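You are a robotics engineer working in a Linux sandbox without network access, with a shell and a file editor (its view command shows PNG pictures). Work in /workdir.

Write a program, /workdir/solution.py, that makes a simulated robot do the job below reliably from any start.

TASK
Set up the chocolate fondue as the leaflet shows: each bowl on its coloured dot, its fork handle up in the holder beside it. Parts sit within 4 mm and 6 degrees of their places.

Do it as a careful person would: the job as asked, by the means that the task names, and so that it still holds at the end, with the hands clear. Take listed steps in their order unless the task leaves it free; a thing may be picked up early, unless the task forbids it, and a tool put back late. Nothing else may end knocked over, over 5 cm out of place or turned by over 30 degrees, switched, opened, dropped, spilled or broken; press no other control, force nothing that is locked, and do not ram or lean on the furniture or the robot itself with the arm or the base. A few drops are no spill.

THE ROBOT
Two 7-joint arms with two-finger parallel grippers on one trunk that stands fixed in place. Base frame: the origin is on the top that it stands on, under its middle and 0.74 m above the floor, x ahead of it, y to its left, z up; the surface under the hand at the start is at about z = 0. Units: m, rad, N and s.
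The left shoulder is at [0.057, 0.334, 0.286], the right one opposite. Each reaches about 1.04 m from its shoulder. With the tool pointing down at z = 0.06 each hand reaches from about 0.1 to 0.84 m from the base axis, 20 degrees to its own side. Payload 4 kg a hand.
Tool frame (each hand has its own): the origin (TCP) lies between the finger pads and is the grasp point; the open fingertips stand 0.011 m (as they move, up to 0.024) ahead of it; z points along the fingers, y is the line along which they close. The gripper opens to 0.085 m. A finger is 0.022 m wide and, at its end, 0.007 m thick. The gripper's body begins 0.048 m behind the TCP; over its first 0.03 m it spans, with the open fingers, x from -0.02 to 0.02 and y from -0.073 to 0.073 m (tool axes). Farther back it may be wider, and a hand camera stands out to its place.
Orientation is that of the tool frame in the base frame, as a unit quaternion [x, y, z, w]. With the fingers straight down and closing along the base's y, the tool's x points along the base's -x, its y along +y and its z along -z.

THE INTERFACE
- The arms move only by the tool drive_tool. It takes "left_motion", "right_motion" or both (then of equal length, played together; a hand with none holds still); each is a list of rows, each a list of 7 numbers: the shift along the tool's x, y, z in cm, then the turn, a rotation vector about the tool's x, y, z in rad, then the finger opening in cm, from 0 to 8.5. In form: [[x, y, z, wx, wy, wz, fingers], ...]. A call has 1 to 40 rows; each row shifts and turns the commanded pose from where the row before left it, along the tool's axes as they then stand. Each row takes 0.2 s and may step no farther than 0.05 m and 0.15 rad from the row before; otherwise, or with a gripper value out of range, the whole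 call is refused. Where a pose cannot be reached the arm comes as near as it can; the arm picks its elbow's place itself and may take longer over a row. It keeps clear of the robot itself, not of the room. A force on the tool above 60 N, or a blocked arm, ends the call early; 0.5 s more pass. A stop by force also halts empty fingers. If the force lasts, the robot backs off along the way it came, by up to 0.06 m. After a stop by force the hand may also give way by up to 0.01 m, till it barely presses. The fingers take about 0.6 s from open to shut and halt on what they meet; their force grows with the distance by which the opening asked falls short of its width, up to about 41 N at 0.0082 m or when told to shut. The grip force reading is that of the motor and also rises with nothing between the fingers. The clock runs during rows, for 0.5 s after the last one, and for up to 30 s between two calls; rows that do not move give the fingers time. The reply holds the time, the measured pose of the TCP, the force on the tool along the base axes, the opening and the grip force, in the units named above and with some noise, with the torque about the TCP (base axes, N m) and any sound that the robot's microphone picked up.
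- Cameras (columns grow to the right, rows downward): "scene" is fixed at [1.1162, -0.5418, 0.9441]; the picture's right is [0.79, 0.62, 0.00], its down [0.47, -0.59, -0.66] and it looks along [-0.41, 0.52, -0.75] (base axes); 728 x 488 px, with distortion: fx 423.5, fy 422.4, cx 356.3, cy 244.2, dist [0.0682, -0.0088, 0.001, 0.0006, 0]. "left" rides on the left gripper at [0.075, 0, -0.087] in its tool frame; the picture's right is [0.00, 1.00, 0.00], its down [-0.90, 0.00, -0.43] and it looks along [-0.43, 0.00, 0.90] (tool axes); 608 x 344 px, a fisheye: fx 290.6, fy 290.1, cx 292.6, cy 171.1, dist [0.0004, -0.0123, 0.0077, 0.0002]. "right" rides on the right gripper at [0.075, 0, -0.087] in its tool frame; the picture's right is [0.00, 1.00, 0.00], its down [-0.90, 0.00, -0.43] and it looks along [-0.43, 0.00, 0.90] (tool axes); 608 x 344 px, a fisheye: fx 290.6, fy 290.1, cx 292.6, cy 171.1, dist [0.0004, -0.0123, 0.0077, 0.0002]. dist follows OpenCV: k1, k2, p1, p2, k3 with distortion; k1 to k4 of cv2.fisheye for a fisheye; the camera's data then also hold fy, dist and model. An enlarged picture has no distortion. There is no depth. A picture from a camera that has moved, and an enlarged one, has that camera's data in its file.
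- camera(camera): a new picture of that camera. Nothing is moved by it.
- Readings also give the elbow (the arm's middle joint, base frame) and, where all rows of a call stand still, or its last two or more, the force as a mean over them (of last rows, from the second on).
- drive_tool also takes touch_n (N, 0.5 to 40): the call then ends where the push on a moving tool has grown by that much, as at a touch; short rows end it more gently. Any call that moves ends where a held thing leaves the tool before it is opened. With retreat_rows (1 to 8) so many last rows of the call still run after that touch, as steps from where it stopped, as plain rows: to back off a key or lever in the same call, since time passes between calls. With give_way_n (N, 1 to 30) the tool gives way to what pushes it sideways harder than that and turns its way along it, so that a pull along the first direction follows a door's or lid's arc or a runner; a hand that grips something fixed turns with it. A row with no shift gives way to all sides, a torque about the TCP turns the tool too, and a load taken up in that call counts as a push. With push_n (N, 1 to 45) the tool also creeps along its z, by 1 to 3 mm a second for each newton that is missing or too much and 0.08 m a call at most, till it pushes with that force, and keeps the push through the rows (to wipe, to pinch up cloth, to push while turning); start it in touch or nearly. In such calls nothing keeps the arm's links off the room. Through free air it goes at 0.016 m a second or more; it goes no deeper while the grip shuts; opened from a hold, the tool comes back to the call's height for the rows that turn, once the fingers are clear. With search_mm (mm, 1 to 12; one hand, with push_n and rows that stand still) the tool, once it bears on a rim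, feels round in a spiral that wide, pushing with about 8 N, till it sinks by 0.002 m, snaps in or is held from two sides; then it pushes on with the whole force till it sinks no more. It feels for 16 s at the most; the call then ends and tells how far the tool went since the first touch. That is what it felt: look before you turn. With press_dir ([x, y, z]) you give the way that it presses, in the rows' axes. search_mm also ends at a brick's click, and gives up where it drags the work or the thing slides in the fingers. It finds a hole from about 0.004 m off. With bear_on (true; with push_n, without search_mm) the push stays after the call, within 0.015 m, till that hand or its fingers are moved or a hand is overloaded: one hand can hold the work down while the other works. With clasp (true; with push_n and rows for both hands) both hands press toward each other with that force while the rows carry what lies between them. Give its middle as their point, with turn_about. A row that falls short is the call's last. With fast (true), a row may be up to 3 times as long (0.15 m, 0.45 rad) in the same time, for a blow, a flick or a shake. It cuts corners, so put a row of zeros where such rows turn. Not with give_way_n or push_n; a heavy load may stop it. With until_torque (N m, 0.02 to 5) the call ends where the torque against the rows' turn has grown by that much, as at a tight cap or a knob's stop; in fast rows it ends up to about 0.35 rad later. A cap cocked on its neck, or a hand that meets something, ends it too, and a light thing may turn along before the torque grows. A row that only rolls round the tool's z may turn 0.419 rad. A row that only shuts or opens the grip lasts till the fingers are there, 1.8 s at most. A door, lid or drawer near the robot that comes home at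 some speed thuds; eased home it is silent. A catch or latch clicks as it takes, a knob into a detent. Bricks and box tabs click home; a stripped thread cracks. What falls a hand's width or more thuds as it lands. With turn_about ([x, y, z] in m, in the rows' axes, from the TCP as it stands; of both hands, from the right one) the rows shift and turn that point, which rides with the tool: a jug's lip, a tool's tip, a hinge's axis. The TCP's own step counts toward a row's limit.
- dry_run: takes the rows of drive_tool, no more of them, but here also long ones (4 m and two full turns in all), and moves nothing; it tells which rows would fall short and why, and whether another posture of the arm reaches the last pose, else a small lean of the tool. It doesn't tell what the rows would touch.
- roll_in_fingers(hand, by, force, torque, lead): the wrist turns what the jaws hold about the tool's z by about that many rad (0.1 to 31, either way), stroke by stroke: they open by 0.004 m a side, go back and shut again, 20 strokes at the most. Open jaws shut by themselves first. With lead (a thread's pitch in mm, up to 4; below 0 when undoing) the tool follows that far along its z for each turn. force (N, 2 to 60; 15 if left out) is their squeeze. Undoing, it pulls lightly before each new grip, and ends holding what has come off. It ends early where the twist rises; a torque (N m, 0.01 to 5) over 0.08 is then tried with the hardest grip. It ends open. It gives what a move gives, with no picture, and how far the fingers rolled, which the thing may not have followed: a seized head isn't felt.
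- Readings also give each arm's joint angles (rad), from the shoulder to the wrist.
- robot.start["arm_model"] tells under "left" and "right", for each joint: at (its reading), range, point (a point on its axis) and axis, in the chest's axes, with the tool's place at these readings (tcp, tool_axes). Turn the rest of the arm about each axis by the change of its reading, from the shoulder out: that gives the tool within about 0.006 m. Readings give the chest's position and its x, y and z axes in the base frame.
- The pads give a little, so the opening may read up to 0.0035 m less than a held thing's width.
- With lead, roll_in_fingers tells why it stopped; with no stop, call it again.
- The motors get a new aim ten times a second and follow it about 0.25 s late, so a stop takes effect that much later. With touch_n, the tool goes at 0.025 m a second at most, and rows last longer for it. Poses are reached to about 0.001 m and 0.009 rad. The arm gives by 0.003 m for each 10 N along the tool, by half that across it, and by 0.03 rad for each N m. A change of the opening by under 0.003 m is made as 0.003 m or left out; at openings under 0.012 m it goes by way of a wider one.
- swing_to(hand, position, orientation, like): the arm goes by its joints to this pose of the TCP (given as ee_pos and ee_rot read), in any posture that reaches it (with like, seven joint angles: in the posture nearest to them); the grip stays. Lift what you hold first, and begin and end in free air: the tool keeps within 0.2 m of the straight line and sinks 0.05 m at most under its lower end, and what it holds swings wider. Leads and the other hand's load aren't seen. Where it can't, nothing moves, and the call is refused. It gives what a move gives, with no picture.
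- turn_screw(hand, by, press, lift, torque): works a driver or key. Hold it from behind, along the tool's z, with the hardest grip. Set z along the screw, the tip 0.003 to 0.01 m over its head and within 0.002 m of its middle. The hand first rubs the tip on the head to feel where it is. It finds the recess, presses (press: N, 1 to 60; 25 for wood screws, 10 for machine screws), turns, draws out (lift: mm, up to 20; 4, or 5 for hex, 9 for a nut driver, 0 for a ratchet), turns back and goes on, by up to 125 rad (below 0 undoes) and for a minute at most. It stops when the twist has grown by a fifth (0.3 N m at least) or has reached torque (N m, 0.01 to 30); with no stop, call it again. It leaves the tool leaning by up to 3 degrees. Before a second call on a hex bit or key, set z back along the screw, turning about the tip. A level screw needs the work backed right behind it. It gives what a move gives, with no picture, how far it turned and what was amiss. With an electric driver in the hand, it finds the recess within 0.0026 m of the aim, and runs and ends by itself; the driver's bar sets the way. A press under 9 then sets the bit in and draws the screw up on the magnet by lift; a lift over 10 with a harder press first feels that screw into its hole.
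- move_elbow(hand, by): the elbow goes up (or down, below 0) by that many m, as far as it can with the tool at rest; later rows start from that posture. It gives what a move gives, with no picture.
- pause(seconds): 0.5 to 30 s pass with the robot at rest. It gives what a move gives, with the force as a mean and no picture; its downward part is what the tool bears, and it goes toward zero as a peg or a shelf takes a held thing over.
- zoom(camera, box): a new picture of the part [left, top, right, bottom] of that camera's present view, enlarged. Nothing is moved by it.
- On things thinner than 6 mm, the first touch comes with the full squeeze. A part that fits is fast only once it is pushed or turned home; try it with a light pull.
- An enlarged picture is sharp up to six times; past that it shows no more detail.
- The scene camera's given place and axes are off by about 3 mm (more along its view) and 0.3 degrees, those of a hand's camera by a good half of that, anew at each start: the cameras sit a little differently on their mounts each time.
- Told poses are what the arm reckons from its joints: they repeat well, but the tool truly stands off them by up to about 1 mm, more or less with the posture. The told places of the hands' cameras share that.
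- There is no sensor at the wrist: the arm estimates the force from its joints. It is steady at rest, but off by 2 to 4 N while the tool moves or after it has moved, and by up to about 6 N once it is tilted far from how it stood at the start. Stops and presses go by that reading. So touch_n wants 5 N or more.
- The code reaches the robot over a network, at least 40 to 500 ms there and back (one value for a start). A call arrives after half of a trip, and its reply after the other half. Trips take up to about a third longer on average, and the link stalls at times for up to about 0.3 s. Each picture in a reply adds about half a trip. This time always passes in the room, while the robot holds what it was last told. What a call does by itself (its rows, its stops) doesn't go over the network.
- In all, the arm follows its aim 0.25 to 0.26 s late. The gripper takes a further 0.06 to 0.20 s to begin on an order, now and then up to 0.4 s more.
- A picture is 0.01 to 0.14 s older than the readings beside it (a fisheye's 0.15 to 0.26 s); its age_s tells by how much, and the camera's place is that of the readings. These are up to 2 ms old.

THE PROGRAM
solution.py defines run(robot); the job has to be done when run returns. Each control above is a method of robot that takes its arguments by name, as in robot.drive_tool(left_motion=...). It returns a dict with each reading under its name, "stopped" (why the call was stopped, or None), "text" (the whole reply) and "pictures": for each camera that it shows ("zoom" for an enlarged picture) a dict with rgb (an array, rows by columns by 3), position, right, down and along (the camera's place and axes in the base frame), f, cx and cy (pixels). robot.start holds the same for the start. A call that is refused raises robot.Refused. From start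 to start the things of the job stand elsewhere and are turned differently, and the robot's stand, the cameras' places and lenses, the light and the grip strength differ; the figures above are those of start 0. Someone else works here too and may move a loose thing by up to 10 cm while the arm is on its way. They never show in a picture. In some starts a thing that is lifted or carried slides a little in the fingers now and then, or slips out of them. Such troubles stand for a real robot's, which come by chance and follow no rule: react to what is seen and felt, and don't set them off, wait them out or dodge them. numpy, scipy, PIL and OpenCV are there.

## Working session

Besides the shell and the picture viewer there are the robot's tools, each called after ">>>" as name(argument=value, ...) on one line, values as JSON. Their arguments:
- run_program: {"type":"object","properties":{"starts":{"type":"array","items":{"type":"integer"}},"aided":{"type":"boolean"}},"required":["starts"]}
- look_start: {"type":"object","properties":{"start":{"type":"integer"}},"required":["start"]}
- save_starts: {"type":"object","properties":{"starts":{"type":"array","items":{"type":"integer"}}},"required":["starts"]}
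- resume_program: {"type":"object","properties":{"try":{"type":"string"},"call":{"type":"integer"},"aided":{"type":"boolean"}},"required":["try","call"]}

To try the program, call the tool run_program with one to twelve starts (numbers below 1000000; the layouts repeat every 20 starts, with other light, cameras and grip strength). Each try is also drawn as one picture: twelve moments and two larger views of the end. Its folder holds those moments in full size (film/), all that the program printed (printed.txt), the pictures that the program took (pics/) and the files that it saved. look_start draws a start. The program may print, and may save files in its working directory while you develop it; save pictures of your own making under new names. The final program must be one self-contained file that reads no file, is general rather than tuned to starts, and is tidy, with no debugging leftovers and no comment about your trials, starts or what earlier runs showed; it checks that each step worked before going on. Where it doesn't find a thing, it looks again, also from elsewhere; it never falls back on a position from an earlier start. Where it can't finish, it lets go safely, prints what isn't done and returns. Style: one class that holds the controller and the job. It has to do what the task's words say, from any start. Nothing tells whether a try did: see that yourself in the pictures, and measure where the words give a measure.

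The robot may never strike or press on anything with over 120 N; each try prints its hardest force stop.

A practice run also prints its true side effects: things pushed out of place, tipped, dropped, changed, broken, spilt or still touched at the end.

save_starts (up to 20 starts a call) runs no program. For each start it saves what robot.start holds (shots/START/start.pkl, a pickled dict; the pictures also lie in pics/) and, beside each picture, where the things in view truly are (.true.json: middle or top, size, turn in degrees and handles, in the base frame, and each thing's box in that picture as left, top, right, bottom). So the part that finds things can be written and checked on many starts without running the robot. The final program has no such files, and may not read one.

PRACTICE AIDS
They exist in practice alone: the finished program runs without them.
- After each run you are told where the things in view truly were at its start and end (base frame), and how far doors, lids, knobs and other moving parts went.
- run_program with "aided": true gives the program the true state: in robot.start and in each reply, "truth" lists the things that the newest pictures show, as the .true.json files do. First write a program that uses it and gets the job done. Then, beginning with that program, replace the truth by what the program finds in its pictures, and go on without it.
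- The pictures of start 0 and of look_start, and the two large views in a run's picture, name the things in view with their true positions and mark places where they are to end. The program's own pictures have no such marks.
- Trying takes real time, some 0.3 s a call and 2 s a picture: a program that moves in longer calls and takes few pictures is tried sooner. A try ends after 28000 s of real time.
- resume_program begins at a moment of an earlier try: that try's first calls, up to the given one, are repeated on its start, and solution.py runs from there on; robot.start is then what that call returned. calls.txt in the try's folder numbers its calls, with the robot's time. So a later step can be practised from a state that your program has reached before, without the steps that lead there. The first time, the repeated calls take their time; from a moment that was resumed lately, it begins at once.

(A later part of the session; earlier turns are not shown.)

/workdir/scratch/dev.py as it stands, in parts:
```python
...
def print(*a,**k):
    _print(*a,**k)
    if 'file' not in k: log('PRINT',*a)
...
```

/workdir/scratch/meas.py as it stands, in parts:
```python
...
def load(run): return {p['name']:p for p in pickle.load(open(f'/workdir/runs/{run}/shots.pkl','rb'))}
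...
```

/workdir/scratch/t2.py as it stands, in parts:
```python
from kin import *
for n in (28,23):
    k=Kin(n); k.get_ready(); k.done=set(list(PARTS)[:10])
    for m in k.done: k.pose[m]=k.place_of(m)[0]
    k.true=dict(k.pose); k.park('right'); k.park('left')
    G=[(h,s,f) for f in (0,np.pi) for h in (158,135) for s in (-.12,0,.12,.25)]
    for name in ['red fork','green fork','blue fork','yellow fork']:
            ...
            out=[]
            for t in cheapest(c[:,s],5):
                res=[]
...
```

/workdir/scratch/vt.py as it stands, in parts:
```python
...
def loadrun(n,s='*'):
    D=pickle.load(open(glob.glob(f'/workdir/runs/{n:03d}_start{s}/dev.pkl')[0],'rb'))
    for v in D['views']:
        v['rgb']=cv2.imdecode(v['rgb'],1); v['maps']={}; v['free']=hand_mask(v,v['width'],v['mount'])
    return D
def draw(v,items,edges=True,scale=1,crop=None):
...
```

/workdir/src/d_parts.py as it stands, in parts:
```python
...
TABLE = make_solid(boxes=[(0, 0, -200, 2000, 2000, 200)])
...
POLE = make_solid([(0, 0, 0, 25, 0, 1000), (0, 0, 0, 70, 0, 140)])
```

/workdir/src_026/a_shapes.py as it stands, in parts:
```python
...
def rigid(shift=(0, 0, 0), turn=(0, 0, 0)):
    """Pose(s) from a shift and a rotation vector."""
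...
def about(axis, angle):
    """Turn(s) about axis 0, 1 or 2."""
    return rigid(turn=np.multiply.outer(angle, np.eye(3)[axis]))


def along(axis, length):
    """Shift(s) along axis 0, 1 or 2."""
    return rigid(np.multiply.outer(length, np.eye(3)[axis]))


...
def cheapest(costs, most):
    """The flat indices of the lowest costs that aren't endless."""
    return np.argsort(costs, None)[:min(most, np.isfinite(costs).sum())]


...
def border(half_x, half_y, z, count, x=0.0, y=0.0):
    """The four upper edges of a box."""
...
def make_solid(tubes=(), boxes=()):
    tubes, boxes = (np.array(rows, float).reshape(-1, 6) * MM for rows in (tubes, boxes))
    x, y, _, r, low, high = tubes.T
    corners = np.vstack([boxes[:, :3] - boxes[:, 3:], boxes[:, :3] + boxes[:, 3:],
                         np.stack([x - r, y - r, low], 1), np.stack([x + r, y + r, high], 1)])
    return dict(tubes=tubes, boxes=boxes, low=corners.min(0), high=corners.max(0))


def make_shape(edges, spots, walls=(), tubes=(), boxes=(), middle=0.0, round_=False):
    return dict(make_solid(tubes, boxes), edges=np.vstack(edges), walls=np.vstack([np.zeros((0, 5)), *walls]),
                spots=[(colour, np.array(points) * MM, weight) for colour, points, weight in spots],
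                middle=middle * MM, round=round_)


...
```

```bash
cd /workdir/scratch && python3 - <<'E'
s=open('t2.py').read()
s=s.replace("for n in (28,23):","for n,(lx,ly,la) in ((28,(.253,.276,42)),(23,(.238,.233,44))):")
s=s.replace("k.true=dict(k.pose);","F=rigid([lx,ly,0],[0,0,np.radians(la-90)])@along(0,.0965); k.keep_out=[(TABLE,np.eye(4)),(make_solid(boxes=[(-164,0,-3,164,210,3)]),F@about(1,np.radians(54)))]; k.true=dict(k.pose);")
s=s.replace("for f in (0,np.pi)","for f in (0,)").replace("cheapest(c[:,s],5)","cheapest(c[:,s],8)")
open('t2b.py','w').write(s)
E
python3 t2b.py; grep -n "leaflet" -r ../runs/027_start2*/printed.txt | head -2; awk '/PUT left/{c=$0} /drive l/&&/\] \[/{print c, $0}' ../runs/027_start28/log.txt | grep fork | cut -c1-200 | head -30
```

```text
28 red  [158.0, -0.12, 0.0] pick 3.0 2 31(0.6):30/0.93,-18/0.95 53(1.6):-9/1.03 38(2.3):-10/0.91,8/1.02 60(3.9): 46(4.1):-9/0.93
28 red  [158, 0, 0] pick 3.1 2 31(0.3):18/0.93,-10/0.92 -134(1.2):x,x 53(1.8):-9/1.01 -141(2.1):x 60(4.1):
28 red  [158.0, 0.12, 0.0] pick 4.7 1 31(0.2):22/0.89,-17/0.95 -134(0.4):60/1.03,x -126(0.9):65/0.93,70/1.03 23(1.1):23/0.97,-6/0.89 53(1.3):-12/0.98 -141(1.6):x 60(2.8):x
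28 gree [158.0, -0.12, 0.0] pick 3.1 2 68(0.2):x 83(0.2): 90(0.3): 76(0.4): 60(0.5):16/1.00 98(0.6): -126(1.3):46/0.87,69/1.06 105(3.5):
28 gree [158, 0, 0] pick 3.2 2 83(0.2): 90(0.2): 68(0.2):-12/1.04 98(0.3): -126(0.4):63/0.86,70/1.07 76(0.4): -119(0.5):50/0.88,55/1.05 60(0.8):14/0.97
28 gree [158.0, 0.12, 0.0] pick 3.1 1 83(0.2): 90(0.2): -119(0.2):70/0.92,70/1.01 -126(0.2):70/0.90 53(0.2):42/0.88 68(0.2):-20/1.01 98(0.3): 76(0.4):
28 blue [158.0, -0.12, 0.0] pick 2.2 2 -111(0.2):21/1.03,x -104(0.2):36/0.93,x -96(0.2):70/0.98,54/0.91 -89(0.3):69/0.91,69/0.96 -119(1.5):x
28 blue [158, 0, 0] pick 2.3 2 -111(0.2):37/1.00,x -104(0.2):53/0.90,70/1.02 -96(0.2):70/0.96,70/0.90 -89(0.2):70/0.90,70/0.95 -119(1.2):x,x -81(2.6):45/0.87,44/1.00
28 blue [158.0, 0.12, 0.0] pick 3.2 1 -111(0.2):53/0.97,x -89(0.2):70/0.91,70/0.93 -96(0.2):70/0.88,70/0.94 -104(0.2):68/0.87,70/0.99 -81(0.4):59/0.87,57/0.98 -119(0.8):x,x
28 yell [158.0, -0.12, 0.0] pick 1.5 2 -134(0.2):x -126(0.2):x -141(0.2): -119(0.2):50/1.03 -149(0.9): -111(1.3):56/0.96,x -156(1.7):
28 yell [158, 0, 0] pick 1.9 2 -134(0.2):x -126(0.2):x -119(0.2):69/1.00 -141(0.2): -111(0.4):69/0.93,x -149(0.5): -156(1.4): -164(2.0):
23 red  [158.0, -0.12, 0.0] pick 3.5 2 29(0.4):28/0.93,-16/0.96
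23 red  [158, 0, 0] pick 3.6 2 29(0.2):16/0.93,-8/0.92 -135(1.7):x,x
23 red  [158.0, 0.12, 0.0] pick 3.5 1 29(0.2):20/0.89,-17/0.94 22(0.5):27/0.97,-8/0.89 -135(0.6):x,x -127(0.9):60/0.95,70/1.04 52(5.5):-11/0.99
23 gree [158.0, -0.12, 0.0] pick 2.5 2 82(0.2): 67(0.2):x 89(0.3): 75(0.8): 59(1.0):14/1.00 97(1.1): -127(1.3):46/0.88,70/1.05 -120(1.5):48/0.89,48/1.03
23 gree [158, 0, 0] pick 2.6 2 89(0.2): 82(0.2): -120(0.3):68/0.88,68/1.04 67(0.3):-13/1.04 -127(0.4):66/0.85,70/1.07 52(0.5):33/0.91 97(0.8): 75(0.8):
23 gree [158.0, 0.12, 0.0] pick 2.5 1 -120(0.2):70/0.92,70/1.06 89(0.2): 82(0.2): -127(0.2):70/0.89 67(0.4):-22/1.02 52(0.4):41/0.88 -135(0.4):70/0.91 97(0.5):
23 gree [158.0, 0.25, 0.0] pick 2.9 1 -127(0.2):70/0.88,70/1.03 -120(0.2):70/0.90,70/1.01 82(0.2): 89(0.2): -135(0.2):70/0.87 52(0.3):8/0.88 67(0.3):-23/0.99 97(0.3):
23 blue [158.0, -0.12, 0.0] pick 2.0 2 -112(0.2):19/1.04,x -105(0.2):34/0.94,x -97(0.2):68/0.98,54/0.91 -90(0.3):70/0.91,70/0.96 -82(0.4):63/0.88,63/1.00 -120(2.1):x
23 blue [158, 0, 0] pick 2.0 2 -112(0.2):34/1.01,x -105(0.2):53/0.91,70/1.02 -97(0.2):70/0.96,70/0.90 -90(0.2):70/0.90,70/0.94 -82(0.2):70/0.86,70/1.00 -120(1.8):x,x
23 blue [158.0, 0.12, 0.0] pick 2.2 1 -112(0.2):50/0.98,x -90(0.2):70/0.90,70/0.92 -97(0.2):70/0.88,70/0.94 -105(0.2):69/0.88,70/0.99 -82(0.2):70/0.86,70/0.98 -120(1.4):x,x -75(1.4):50/0.83
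23 blue [158.0, 0.25, 0.0] pick 3.5 1 -112(0.2):67/0.95,x -90(0.2):70/0.88,70/0.89 -97(0.2):70/0.86,70/0.94 -105(0.2):70/0.85,70/0.98 -82(0.2):70/0.85,70/0.95 -75(0.5):66/0.83,65/1.04 -120(1.0):x,x
23 yell [158.0, -0.12, 0.0] pick 1.7 2 -120(0.2):53/1.04 -135(0.2):x -127(0.2):x -112(0.2):70/0.96,x -142(0.4): -150(1.5): -105(2.0):59/0.89,x
23 yell [158, 0, 0] pick 1.7 2 -135(0.2):x -127(0.2):x -120(0.2):69/1.01 -112(0.2):70/0.93,x -142(0.2): -105(0.5):68/0.87,68/1.03 -150(1.1): -157(2.0):
23 yell [158.0, 0.12, 0.0] pick 2.8 1 -135(0.2):x -127(0.2):x -120(0.2):70/0.98 -112(0.2):70/0.93 -142(0.2): -105(0.2):70/0.90,70/1.05 -150(0.8): -157(1.6):
 806.1 #348 PUT left green fork  813.0 #349    drive l 30  [305.0, 112.0, 252.0] err [0.6, 0.3, 0.8] 0.003 w11.6 F [3.1, -0.3, -1.4] [-0.5, 0.9, -0.5, 2.0, -0.8, 1.4, 2.6]
 806.1 #348 PUT left green fork  848.2 #363    drive l 16  [334.0, 133.0, 173.0] err [0.5, 0.0, 0.0] 0.006 w29.7 F [0.5, 1.0, -2.4] [-0.3, 1.1, -0.5, 1.7, -0.6, 1.5, 2.6]
 806.1 #348 PUT left green fork  885.0 #375    drive l 29  [291.0, 91.0, 236.0] err [0.5, 0.1, 0.2] 0.002 w0.0 F [1.8, -0.9, -1.4] [0.6, 0.2, -0.2, 1.9, 0.0, 1.0, -0.1]
 806.1 #348 PUT left green fork  897.8 #381    drive l 15  [303.0, 102.0, 190.0] err [-0.5, -0.1, -0.2] 0.009 w30.0 F [0.2, -2.2, -1.0] [0.6, 0.2, -0.2, 2.0, 0.1, 0.9, -0.0]
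 951.7 #407 PUT left yellow fork  974.5 #410    drive l 17  [420.0, 421.0, 300.0] err [0.2, 0.8, -0.2] 0.008 w11.6 F [1.6, -0.8, -2.6] [-0.3, 0.2, -0.1, 1.7, 0.0, 1.3, 1.3]
 951.7 #407 PUT left yellow fork  982.1 #411    drive l 18  [694.0, 211.0, 98.0] err [0.1, 0.2, -0.7] 0.003 w11.6 F [2.1, -1.6, -0.6] [0.2, 1.0, -0.0, 0.9, 0.0, 1.3, 0.6]
1006.2 #424 PUT left yellow fork 1028.4 #427    drive l 19  [418.0, 420.0, 300.0] err [-1.5, -0.5, 0.2] 0.002 w11.6 F [1.1, -2.4, -1.7] [-0.3, 0.2, -0.1, 1.7, 0.0, 1.3, 1.3]
1006.2 #424 PUT left yellow fork 1036.3 #428    drive l 19  [722.0, 180.0, 98.0] err [0.7, 0.4, -0.2] 0.003 w11.6 F [2.5, -1.2, -0.7] [0.2, 1.0, -0.0, 0.9, -0.0, 1.2, 0.7]
1067.8 #443 PUT left yellow fork 1088.7 #447    drive l 17  [693.0, 214.0, 101.0] err [1.5, 0.2, 1.1] 0.006 w11.6 F [0.9, -0.6, -0.7] [0.1, 0.9, -0.1, 1.1, 0.0, 1.1, 0.7]
1119.5 #462 PUT left yellow fork 1126.9 #463    drive l 32  [397.0, 212.0, 206.0] err [-0.5, 0.6, -2.1] 0.005 w11.6 F [1.5, 0.0, -1.7] [-0.9, 1.1, -0.7, 1.8, -0.6, 1.3, 2.4]
1119.5 #462 PUT left yellow fork 1157.4 #476    drive l 15  [421.0, 244.0, 173.0] err [-0.4, -0.4, 0.0] 0.007 w29.7 F [2.8, 0.1, -3.4] [-0.7, 1.2, -0.7, 1.5, -0.4, 1.6, 2.3]
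1119.5 #462 PUT left yellow fork 1188.4 #487    drive l 24  [438.0, 192.0, 309.0] err [-0.4, -0.0, 0.7] 0.002 w85.1 F [1.2, 0.5, -0.7] [0.2, 0.5, -0.2, 1.3, -0.0, 1.7, -0.4]
1119.5 #462 PUT left yellow fork 1262.9 #525    drive l 20  [736.0, 312.0, 105.0] err [0.0, 0.4, 0.4] 0.009 w85.1 F [0.3, -0.3, 0.0] [-0.0, 1.0, -0.4, 0.9, 0.5, 1.2, 1.8]
1341.4 #566 PUT left red fork 1349.9 #567    drive l 35  [414.0, 3.0, 247.0] err [0.0, 0.3, 0.5] 0.007 w11.6 F [4.1, -1.1, -1.2] [-0.3, 1.4, -1.0, 1.4, -0.6, 1.4, 2.2]
1341.4 #566 PUT left red fork 1409.6 #589    drive l 16  [447.0, 24.0, 195.0] err [2.0, 3.5, 21.8] 0.028 w30.4 F [2.2, -0.2, -3.7] [-0.1, 1.4, -0.7, 1.0, -0.6, 1.9, 2.2]
1341.4 #566 PUT left red fork 1414.6 #591    drive l 16  [425.0, 4.0, 176.0] err [2.1, 0.8, 2.7] 0.007 w0.0 F [1.8, 0.0, -2.9] [-0.0, 1.5, -0.7, 1.0, -0.6, 1.8, 2.2]
1341.4 #566 PUT left red fork 1437.7 #599    drive l 28  [655.0, 166.0, 111.0] err [0.5, 0.4, 0.3] 0.003 w0.0 F [1.6, -0.3, 0.2] [0.5, 1.0, 0.4, 0.9, -0.3, 1.4, 0.7]
1449.8 #607 PUT left blue fork 1456.1 #608    drive l 27  [507.0, 107.0, 209.0] err [0.7, 0.3, -0.1] 0.004 w11.6 F [2.8, -0.1, -1.5] [-0.3, 1.0, -0.3, 1.5, -1.0, 1.5, 2.5]
1449.8 #607 PUT left blue fork 1485.4 #621    drive l 16  [527.0, 134.0, 172.0] err [-0.1, -0.2, -0.7] 0.002 w30.4 F [3.4, -0.1, -3.2] [-0.3, 1.3, -0.3, 1.1, -0.8, 1.8, 2.4]
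1449.8 #607 PUT left blue fork 1507.0 #629    drive l 18  [421.0, 420.0, 300.0] err [0.7, 0.1, 0.0] 0.010 w0.0 F [1.8, -1.8, -0.8] [-0.1, 0.2, 0.1, 1.7, -0.0, 1.3, 1.8]
```

```bash
cd /workdir/scratch && cat > t3.py <<'E'
from vt import *
SLOPE=about(1,np.radians(54))
SH=make_shape(edges=[border(163.5,210,0,16,-163.5)],spots=[("cream",[(x,y,0) for x in (-320,-8) for y in (-200,-100,0,100,200)],1)],boxes=[(-163.5,0,-3,163.5,210,3)])
ims=[]
for r,s,(lx,ly,la) in ((26,19,(.341,-.085,88)),(26,18,(.322,.083,100)),(27,28,(.253,.276,42)),(27,144,(.254,-.052,87))):
    D=loadrun(r,s);V=D['views']; F=rigid([lx,ly,0],[0,0,np.radians(la-90)])@along(0,.0965)@SLOPE
    for i in (0,1,-1): ims.append(draw(V[i],[(SH,F)],False))
h=ims[0].shape[0]
o=np.vstack([np.hstack(ims[i:i+3]) for i in range(0,12,3)]); cv2.imwrite('a.png',o[...,::-1])
E
python3 t3.py
```

```text
Traceback (most recent call last):
  File "/workdir/scratch/t3.py", line 9, in <module>
    o=np.vstack([np.hstack(ims[i:i+3]) for i in range(0,12,3)]); cv2.imwrite('a.png',o[...,::-1])
                 ~~~~~~~~~^^^^^^^^^^^^
ValueError: all the input array dimensions except for the concatenation axis must match exactly, but along dimension 0, the array at index 0 has size 344 and the array at index 2 has size 608
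```

View /workdir/scratch/a.png

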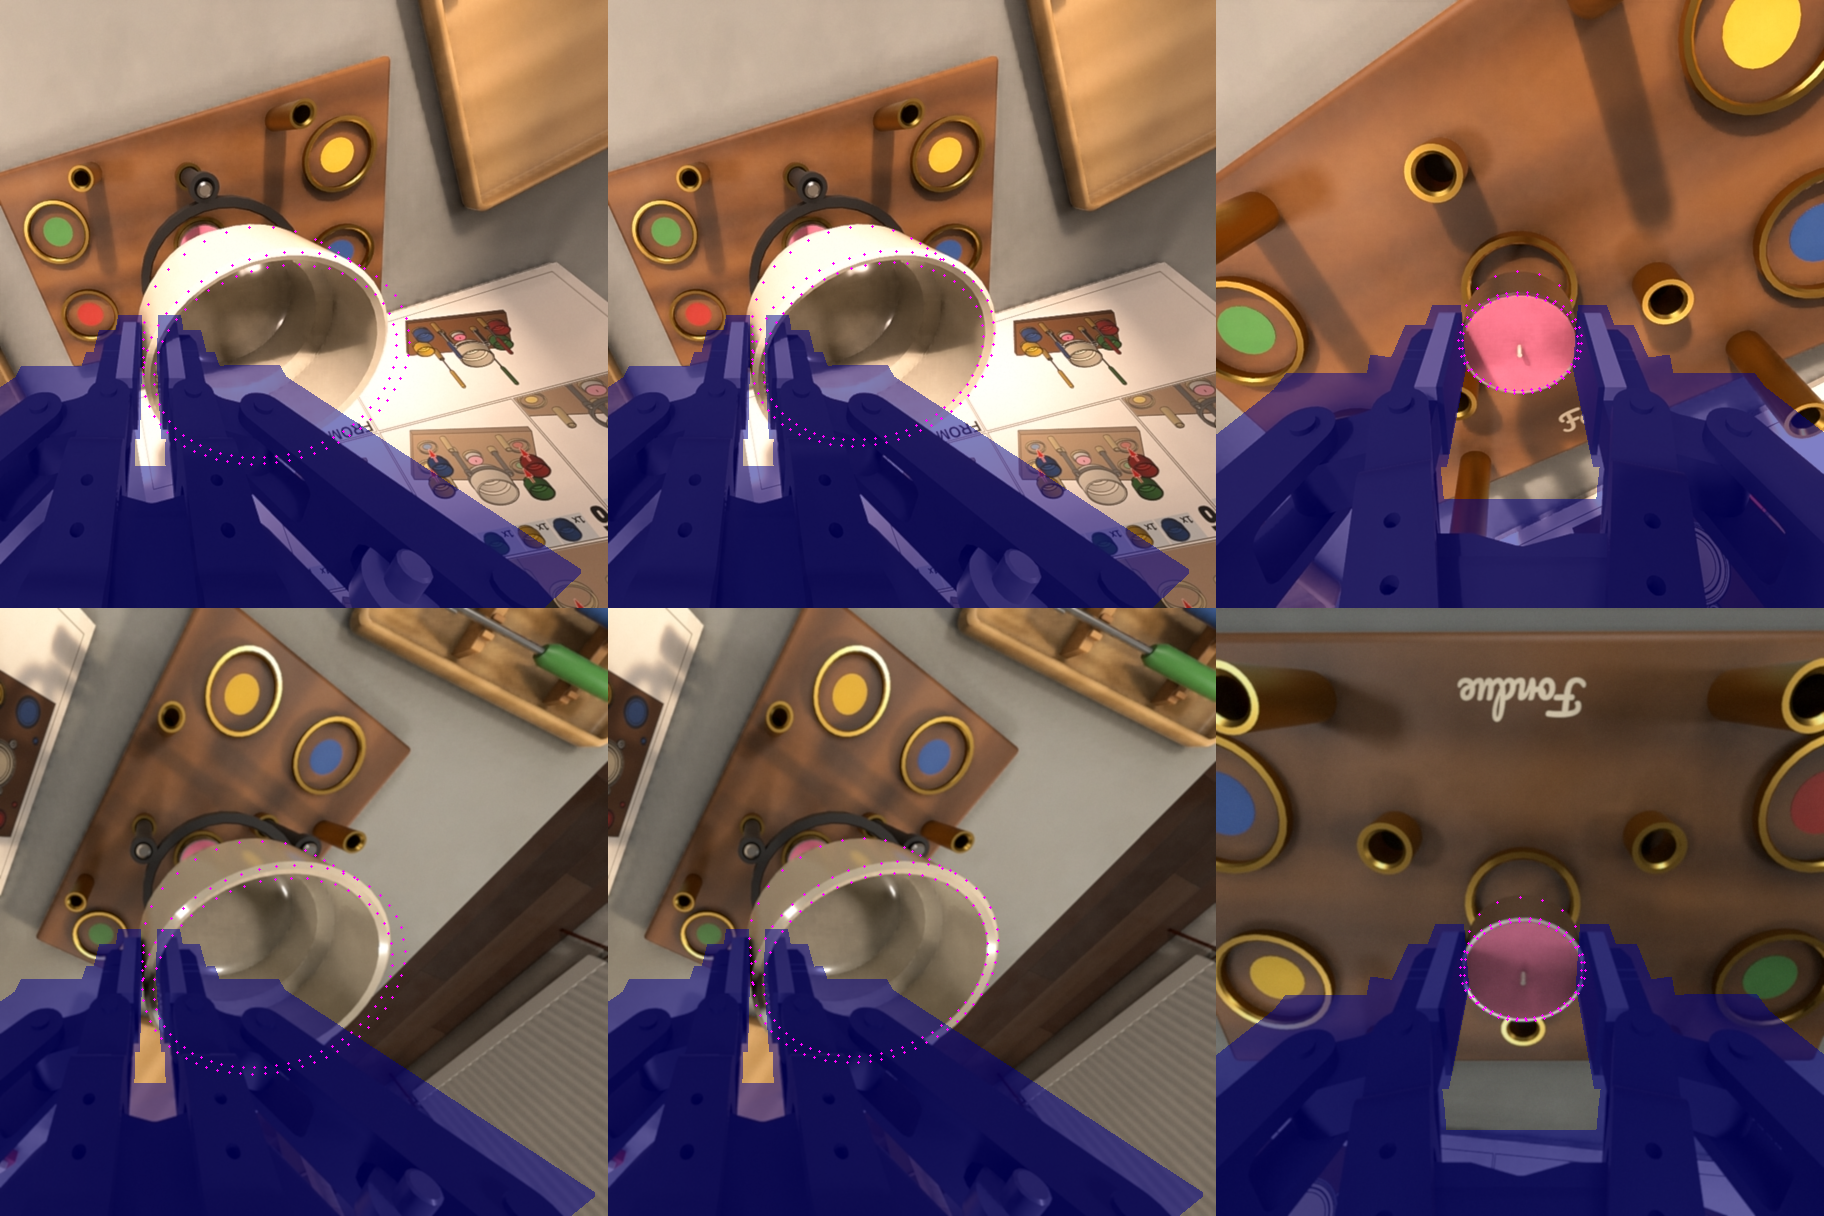

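```bash
cd /workdir/scratch && sed -i "s/D=loadrun(r,s);V=D\['views'\];/D=loadrun(r,s);V=[v for v in D['views'] if len(v['rgb'])==344];/" t3.py && python3 t3.py
```

```text
(no output)
```

View /workdir/scratch/a.png

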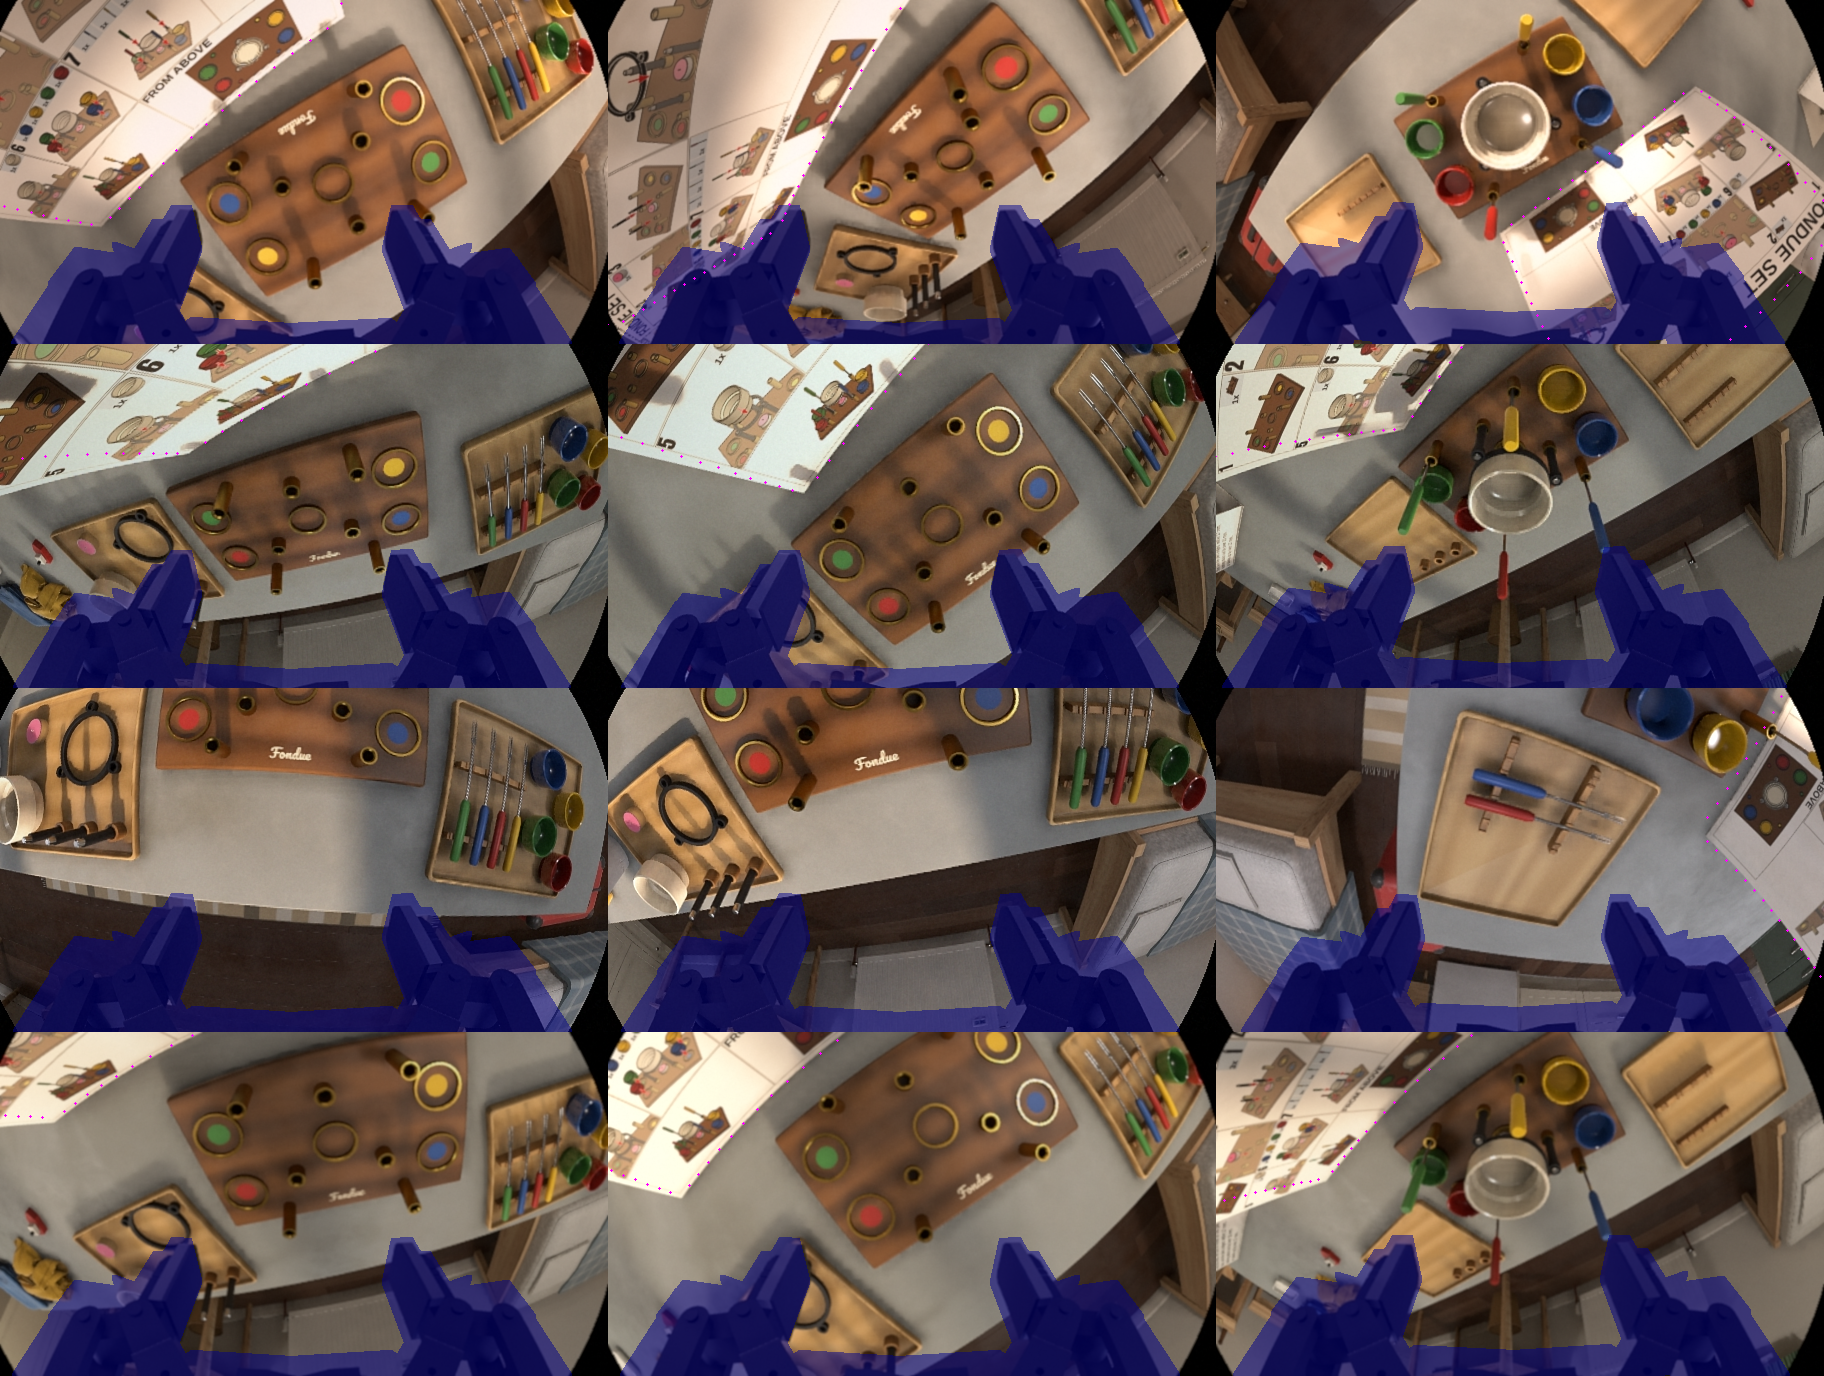

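```bash
cd /workdir/scratch && python3 - <<'E'
import json,glob,pickle
for f in sorted(glob.glob('/workdir/shots/*/pics/*.true.json')):
    for t in json.load(open(f))['things']:
        if 'leaflet' in t['name']: print(f.split('/')[3],{k:v for k,v in t.items() if k in('centre','size','yaw','tilt','foot_top_z')})
for r in ('026_start18','026_start19','025_start14','025_start7','019_start11','019_start2'):
    try: D=pickle.load(open(f'/workdir/runs/{r}/dev.pkl','rb'))
    except Exception as e: print(e); continue
    print(r,{(t['name'],str(t.get('centre')),str(t.get('size')),t.get('yaw')) for v in D['views'] for t in v['truth'] or [] if not any(k in t['name'] for k in ('leg','bowl','fork','board','tea','pot'))})
E
```

```text
0 {'centre': [0.297, -0.069, 0.133], 'size': [0.42, 0.193, 0.265], 'yaw': 93.0, 'tilt': 0, 'foot_top_z': [0.0, 0.265]}
0 {'centre': [0.297, -0.069, 0.133], 'size': [0.42, 0.193, 0.265], 'yaw': 93.0, 'tilt': 0, 'foot_top_z': [0.0, 0.265]}
0 {'centre': [0.297, -0.069, 0.133], 'size': [0.42, 0.193, 0.265], 'yaw': 93.0, 'tilt': 0, 'foot_top_z': [0.0, 0.265]}
1 {'centre': [0.204, -0.058, 0.133], 'size': [0.42, 0.193, 0.265], 'yaw': 90.0, 'tilt': 0, 'foot_top_z': [0.0, 0.265]}
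1 {'centre': [0.204, -0.058, 0.133], 'size': [0.42, 0.193, 0.265], 'yaw': 90.0, 'tilt': 0, 'foot_top_z': [0.0, 0.265]}
1 {'centre': [0.204, -0.058, 0.133], 'size': [0.42, 0.193, 0.265], 'yaw': 90.0, 'tilt': 0, 'foot_top_z': [0.0, 0.265]}
11 {'centre': [0.295, -0.011, 0.133], 'size': [0.42, 0.193, 0.265], 'yaw': 101.0, 'tilt': 0, 'foot_top_z': [0.0, 0.265]}
11 {'centre': [0.295, -0.011, 0.133], 'size': [0.42, 0.193, 0.265], 'yaw': 101.0, 'tilt': 0, 'foot_top_z': [0.0, 0.265]}
11 {'centre': [0.295, -0.011, 0.133], 'size': [0.42, 0.193, 0.265], 'yaw': 101.0, 'tilt': 0, 'foot_top_z': [0.0, 0.265]}
13 {'centre': [0.304, -0.085, 0.133], 'size': [0.42, 0.193, 0.265], 'yaw': 91.0, 'tilt': 0, 'foot_top_z': [0.0, 0.265]}
13 {'centre': [0.304, -0.085, 0.133], 'size': [0.42, 0.193, 0.265], 'yaw': 91.0, 'tilt': 0, 'foot_top_z': [0.0, 0.265]}
13 {'centre': [0.304, -0.085, 0.133], 'size': [0.42, 0.193, 0.265], 'yaw': 91.0, 'tilt': 0, 'foot_top_z': [0.0, 0.265]}
15 {'centre': [0.295, -0.06, 0.133], 'size': [0.42, 0.193, 0.265], 'yaw': 99.0, 'tilt': 0, 'foot_top_z': [0.0, 0.265]}
15 {'centre': [0.295, -0.06, 0.133], 'size': [0.42, 0.193, 0.265], 'yaw': 99.0, 'tilt': 0, 'foot_top_z': [0.0, 0.265]}
15 {'centre': [0.295, -0.06, 0.133], 'size': [0.42, 0.193, 0.265], 'yaw': 99.0, 'tilt': 0, 'foot_top_z': [0.0, 0.265]}
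17 {'centre': [0.264, -0.022, 0.133], 'size': [0.42, 0.193, 0.265], 'yaw': 99.0, 'tilt': 0, 'foot_top_z': [0.0, 0.265]}
17 {'centre': [0.264, -0.022, 0.133], 'size': [0.42, 0.193, 0.265], 'yaw': 99.0, 'tilt': 0, 'foot_top_z': [0.0, 0.265]}
17 {'centre': [0.264, -0.022, 0.133], 'size': [0.42, 0.193, 0.265], 'yaw': 99.0, 'tilt': 0, 'foot_top_z': [0.0, 0.265]}
18 {'centre': [0.322, 0.083, 0.133], 'size': [0.42, 0.193, 0.265], 'yaw': 100.0, 'tilt': 0, 'foot_top_z': [0.0, 0.265]}
18 {'centre': [0.322, 0.083, 0.133], 'size': [0.42, 0.193, 0.265], 'yaw': 100.0, 'tilt': 0, 'foot_top_z': [0.0, 0.265]}
18 {'centre': [0.322, 0.083, 0.133], 'size': [0.42, 0.193, 0.265], 'yaw': 100.0, 'tilt': 0, 'foot_top_z': [0.0, 0.265]}
19 {'centre': [0.341, -0.085, 0.133], 'size': [0.42, 0.193, 0.265], 'yaw': 88.0, 'tilt': 0, 'foot_top_z': [0.0, 0.265]}
19 {'centre': [0.341, -0.085, 0.133], 'size': [0.42, 0.193, 0.265], 'yaw': 88.0, 'tilt': 0, 'foot_top_z': [0.0, 0.265]}
19 {'centre': [0.341, -0.085, 0.133], 'size': [0.42, 0.193, 0.265], 'yaw': 88.0, 'tilt': 0, 'foot_top_z': [0.0, 0.265]}
2 {'centre': [0.261, 0.028, 0.133], 'size': [0.42, 0.193, 0.265], 'yaw': 84.0, 'tilt': 0, 'foot_top_z': [0.0, 0.265]}
2 {'centre': [0.261, 0.028, 0.133], 'size': [0.42, 0.193, 0.265], 'yaw': 84.0, 'tilt': 0, 'foot_top_z': [0.0, 0.265]}
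2 {'centre': [0.261, 0.028, 0.133], 'size': [0.42, 0.193, 0.265], 'yaw': 84.0, 'tilt': 0, 'foot_top_z': [0.0, 0.265]}
28 {'centre': [0.253, 0.276, 0.133], 'size': [0.42, 0.193, 0.265], 'yaw': 42.0, 'tilt': 0, 'foot_top_z': [0.0, 0.265]}
28 {'centre': [0.253, 0.276, 0.133], 'size': [0.42, 0.193, 0.265], 'yaw': 42.0, 'tilt': 0, 'foot_top_z': [0.0, 0.265]}
28 {'centre': [0.253, 0.276, 0.133], 'size': [0.42, 0.193, 0.265], 'yaw': 42.0, 'tilt': 0, 'foot_top_z': [0.0, 0.265]}
4 {'centre': [0.254, -0.052, 0.133], 'size': [0.42, 0.193, 0.265], 'yaw': 87.0, 'tilt': 0, 'foot_top_z': [0.0, 0.265]}
4 {'centre': [0.254, -0.052, 0.133], 'size': [0.42, 0.193, 0.265], 'yaw': 87.0, 'tilt': 0, 'foot_top_z': [0.0, 0.265]}
4 {'centre': [0.254, -0.052, 0.133], 'size': [0.42, 0.193, 0.265], 'yaw': 87.0, 'tilt': 0, 'foot_top_z': [0.0, 0.265]}
43 {'centre': [0.219, 0.246, 0.133], 'size': [0.42, 0.193, 0.265], 'yaw': 48.0, 'tilt': 0, 'foot_top_z': [0.0, 0.265]}
43 {'centre': [0.219, 0.246, 0.133], 'size': [0.42, 0.193, 0.265], 'yaw': 48.0, 'tilt': 0, 'foot_top_z': [0.0, 0.265]}
43 {'centre': [0.219, 0.246, 0.133], 'size': [0.42, 0.193, 0.265], 'yaw': 48.0, 'tilt': 0, 'foot_top_z': [0.0, 0.265]}
48 {'centre': [0.253, 0.279, 0.133], 'size': [0.42, 0.193, 0.265], 'yaw': 41.0, 'tilt': 0, 'foot_top_z': [0.0, 0.265]}
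48 {'centre': [0.253, 0.279, 0.133], 'size': [0.42, 0.193, 0.265], 'yaw': 41.0, 'tilt': 0, 'foot_top_z': [0.0, 0.265]}
48 {'centre': [0.253, 0.279, 0.133], 'size': [0.42, 0.193, 0.265], 'yaw': 41.0, 'tilt': 0, 'foot_top_z': [0.0, 0.265]}
9 {'centre': [0.3, -0.098, 0.133], 'size': [0.42, 0.193, 0.265], 'yaw': 88.0, 'tilt': 0, 'foot_top_z': [0.0, 0.265]}
9 {'centre': [0.3, -0.098, 0.133], 'size': [0.42, 0.193, 0.265], 'yaw': 88.0, 'tilt': 0, 'foot_top_z': [0.0, 0.265]}
9 {'centre': [0.3, -0.098, 0.133], 'size': [0.42, 0.193, 0.265], 'yaw': 88.0, 'tilt': 0, 'foot_top_z': [0.0, 0.265]}
026_start18 {('fondue set leaflet', '[0.322, 0.083, 0.133]', '[0.42, 0.193, 0.265]', 100.0)}
026_start19 {('fondue set leaflet', '[0.341, -0.085, 0.133]', '[0.42, 0.193, 0.265]', 88.0)}
[Errno 2] No such file or directory: '/workdir/runs/025_start14/dev.pkl'
025_start7 {('toy boat', '[0.45, -0.5, 0.018]', '[0.06, 0.028, 0.035]', 160.0), ('fondue set leaflet', '[0.258, 0.062, 0.133]', '[0.42, 0.193, 0.265]', 83.0)}
[Errno 2] No such file or directory: '/workdir/runs/019_start11/dev.pkl'
[Errno 2] No such file or directory: '/workdir/runs/019_start2/dev.pkl'
```

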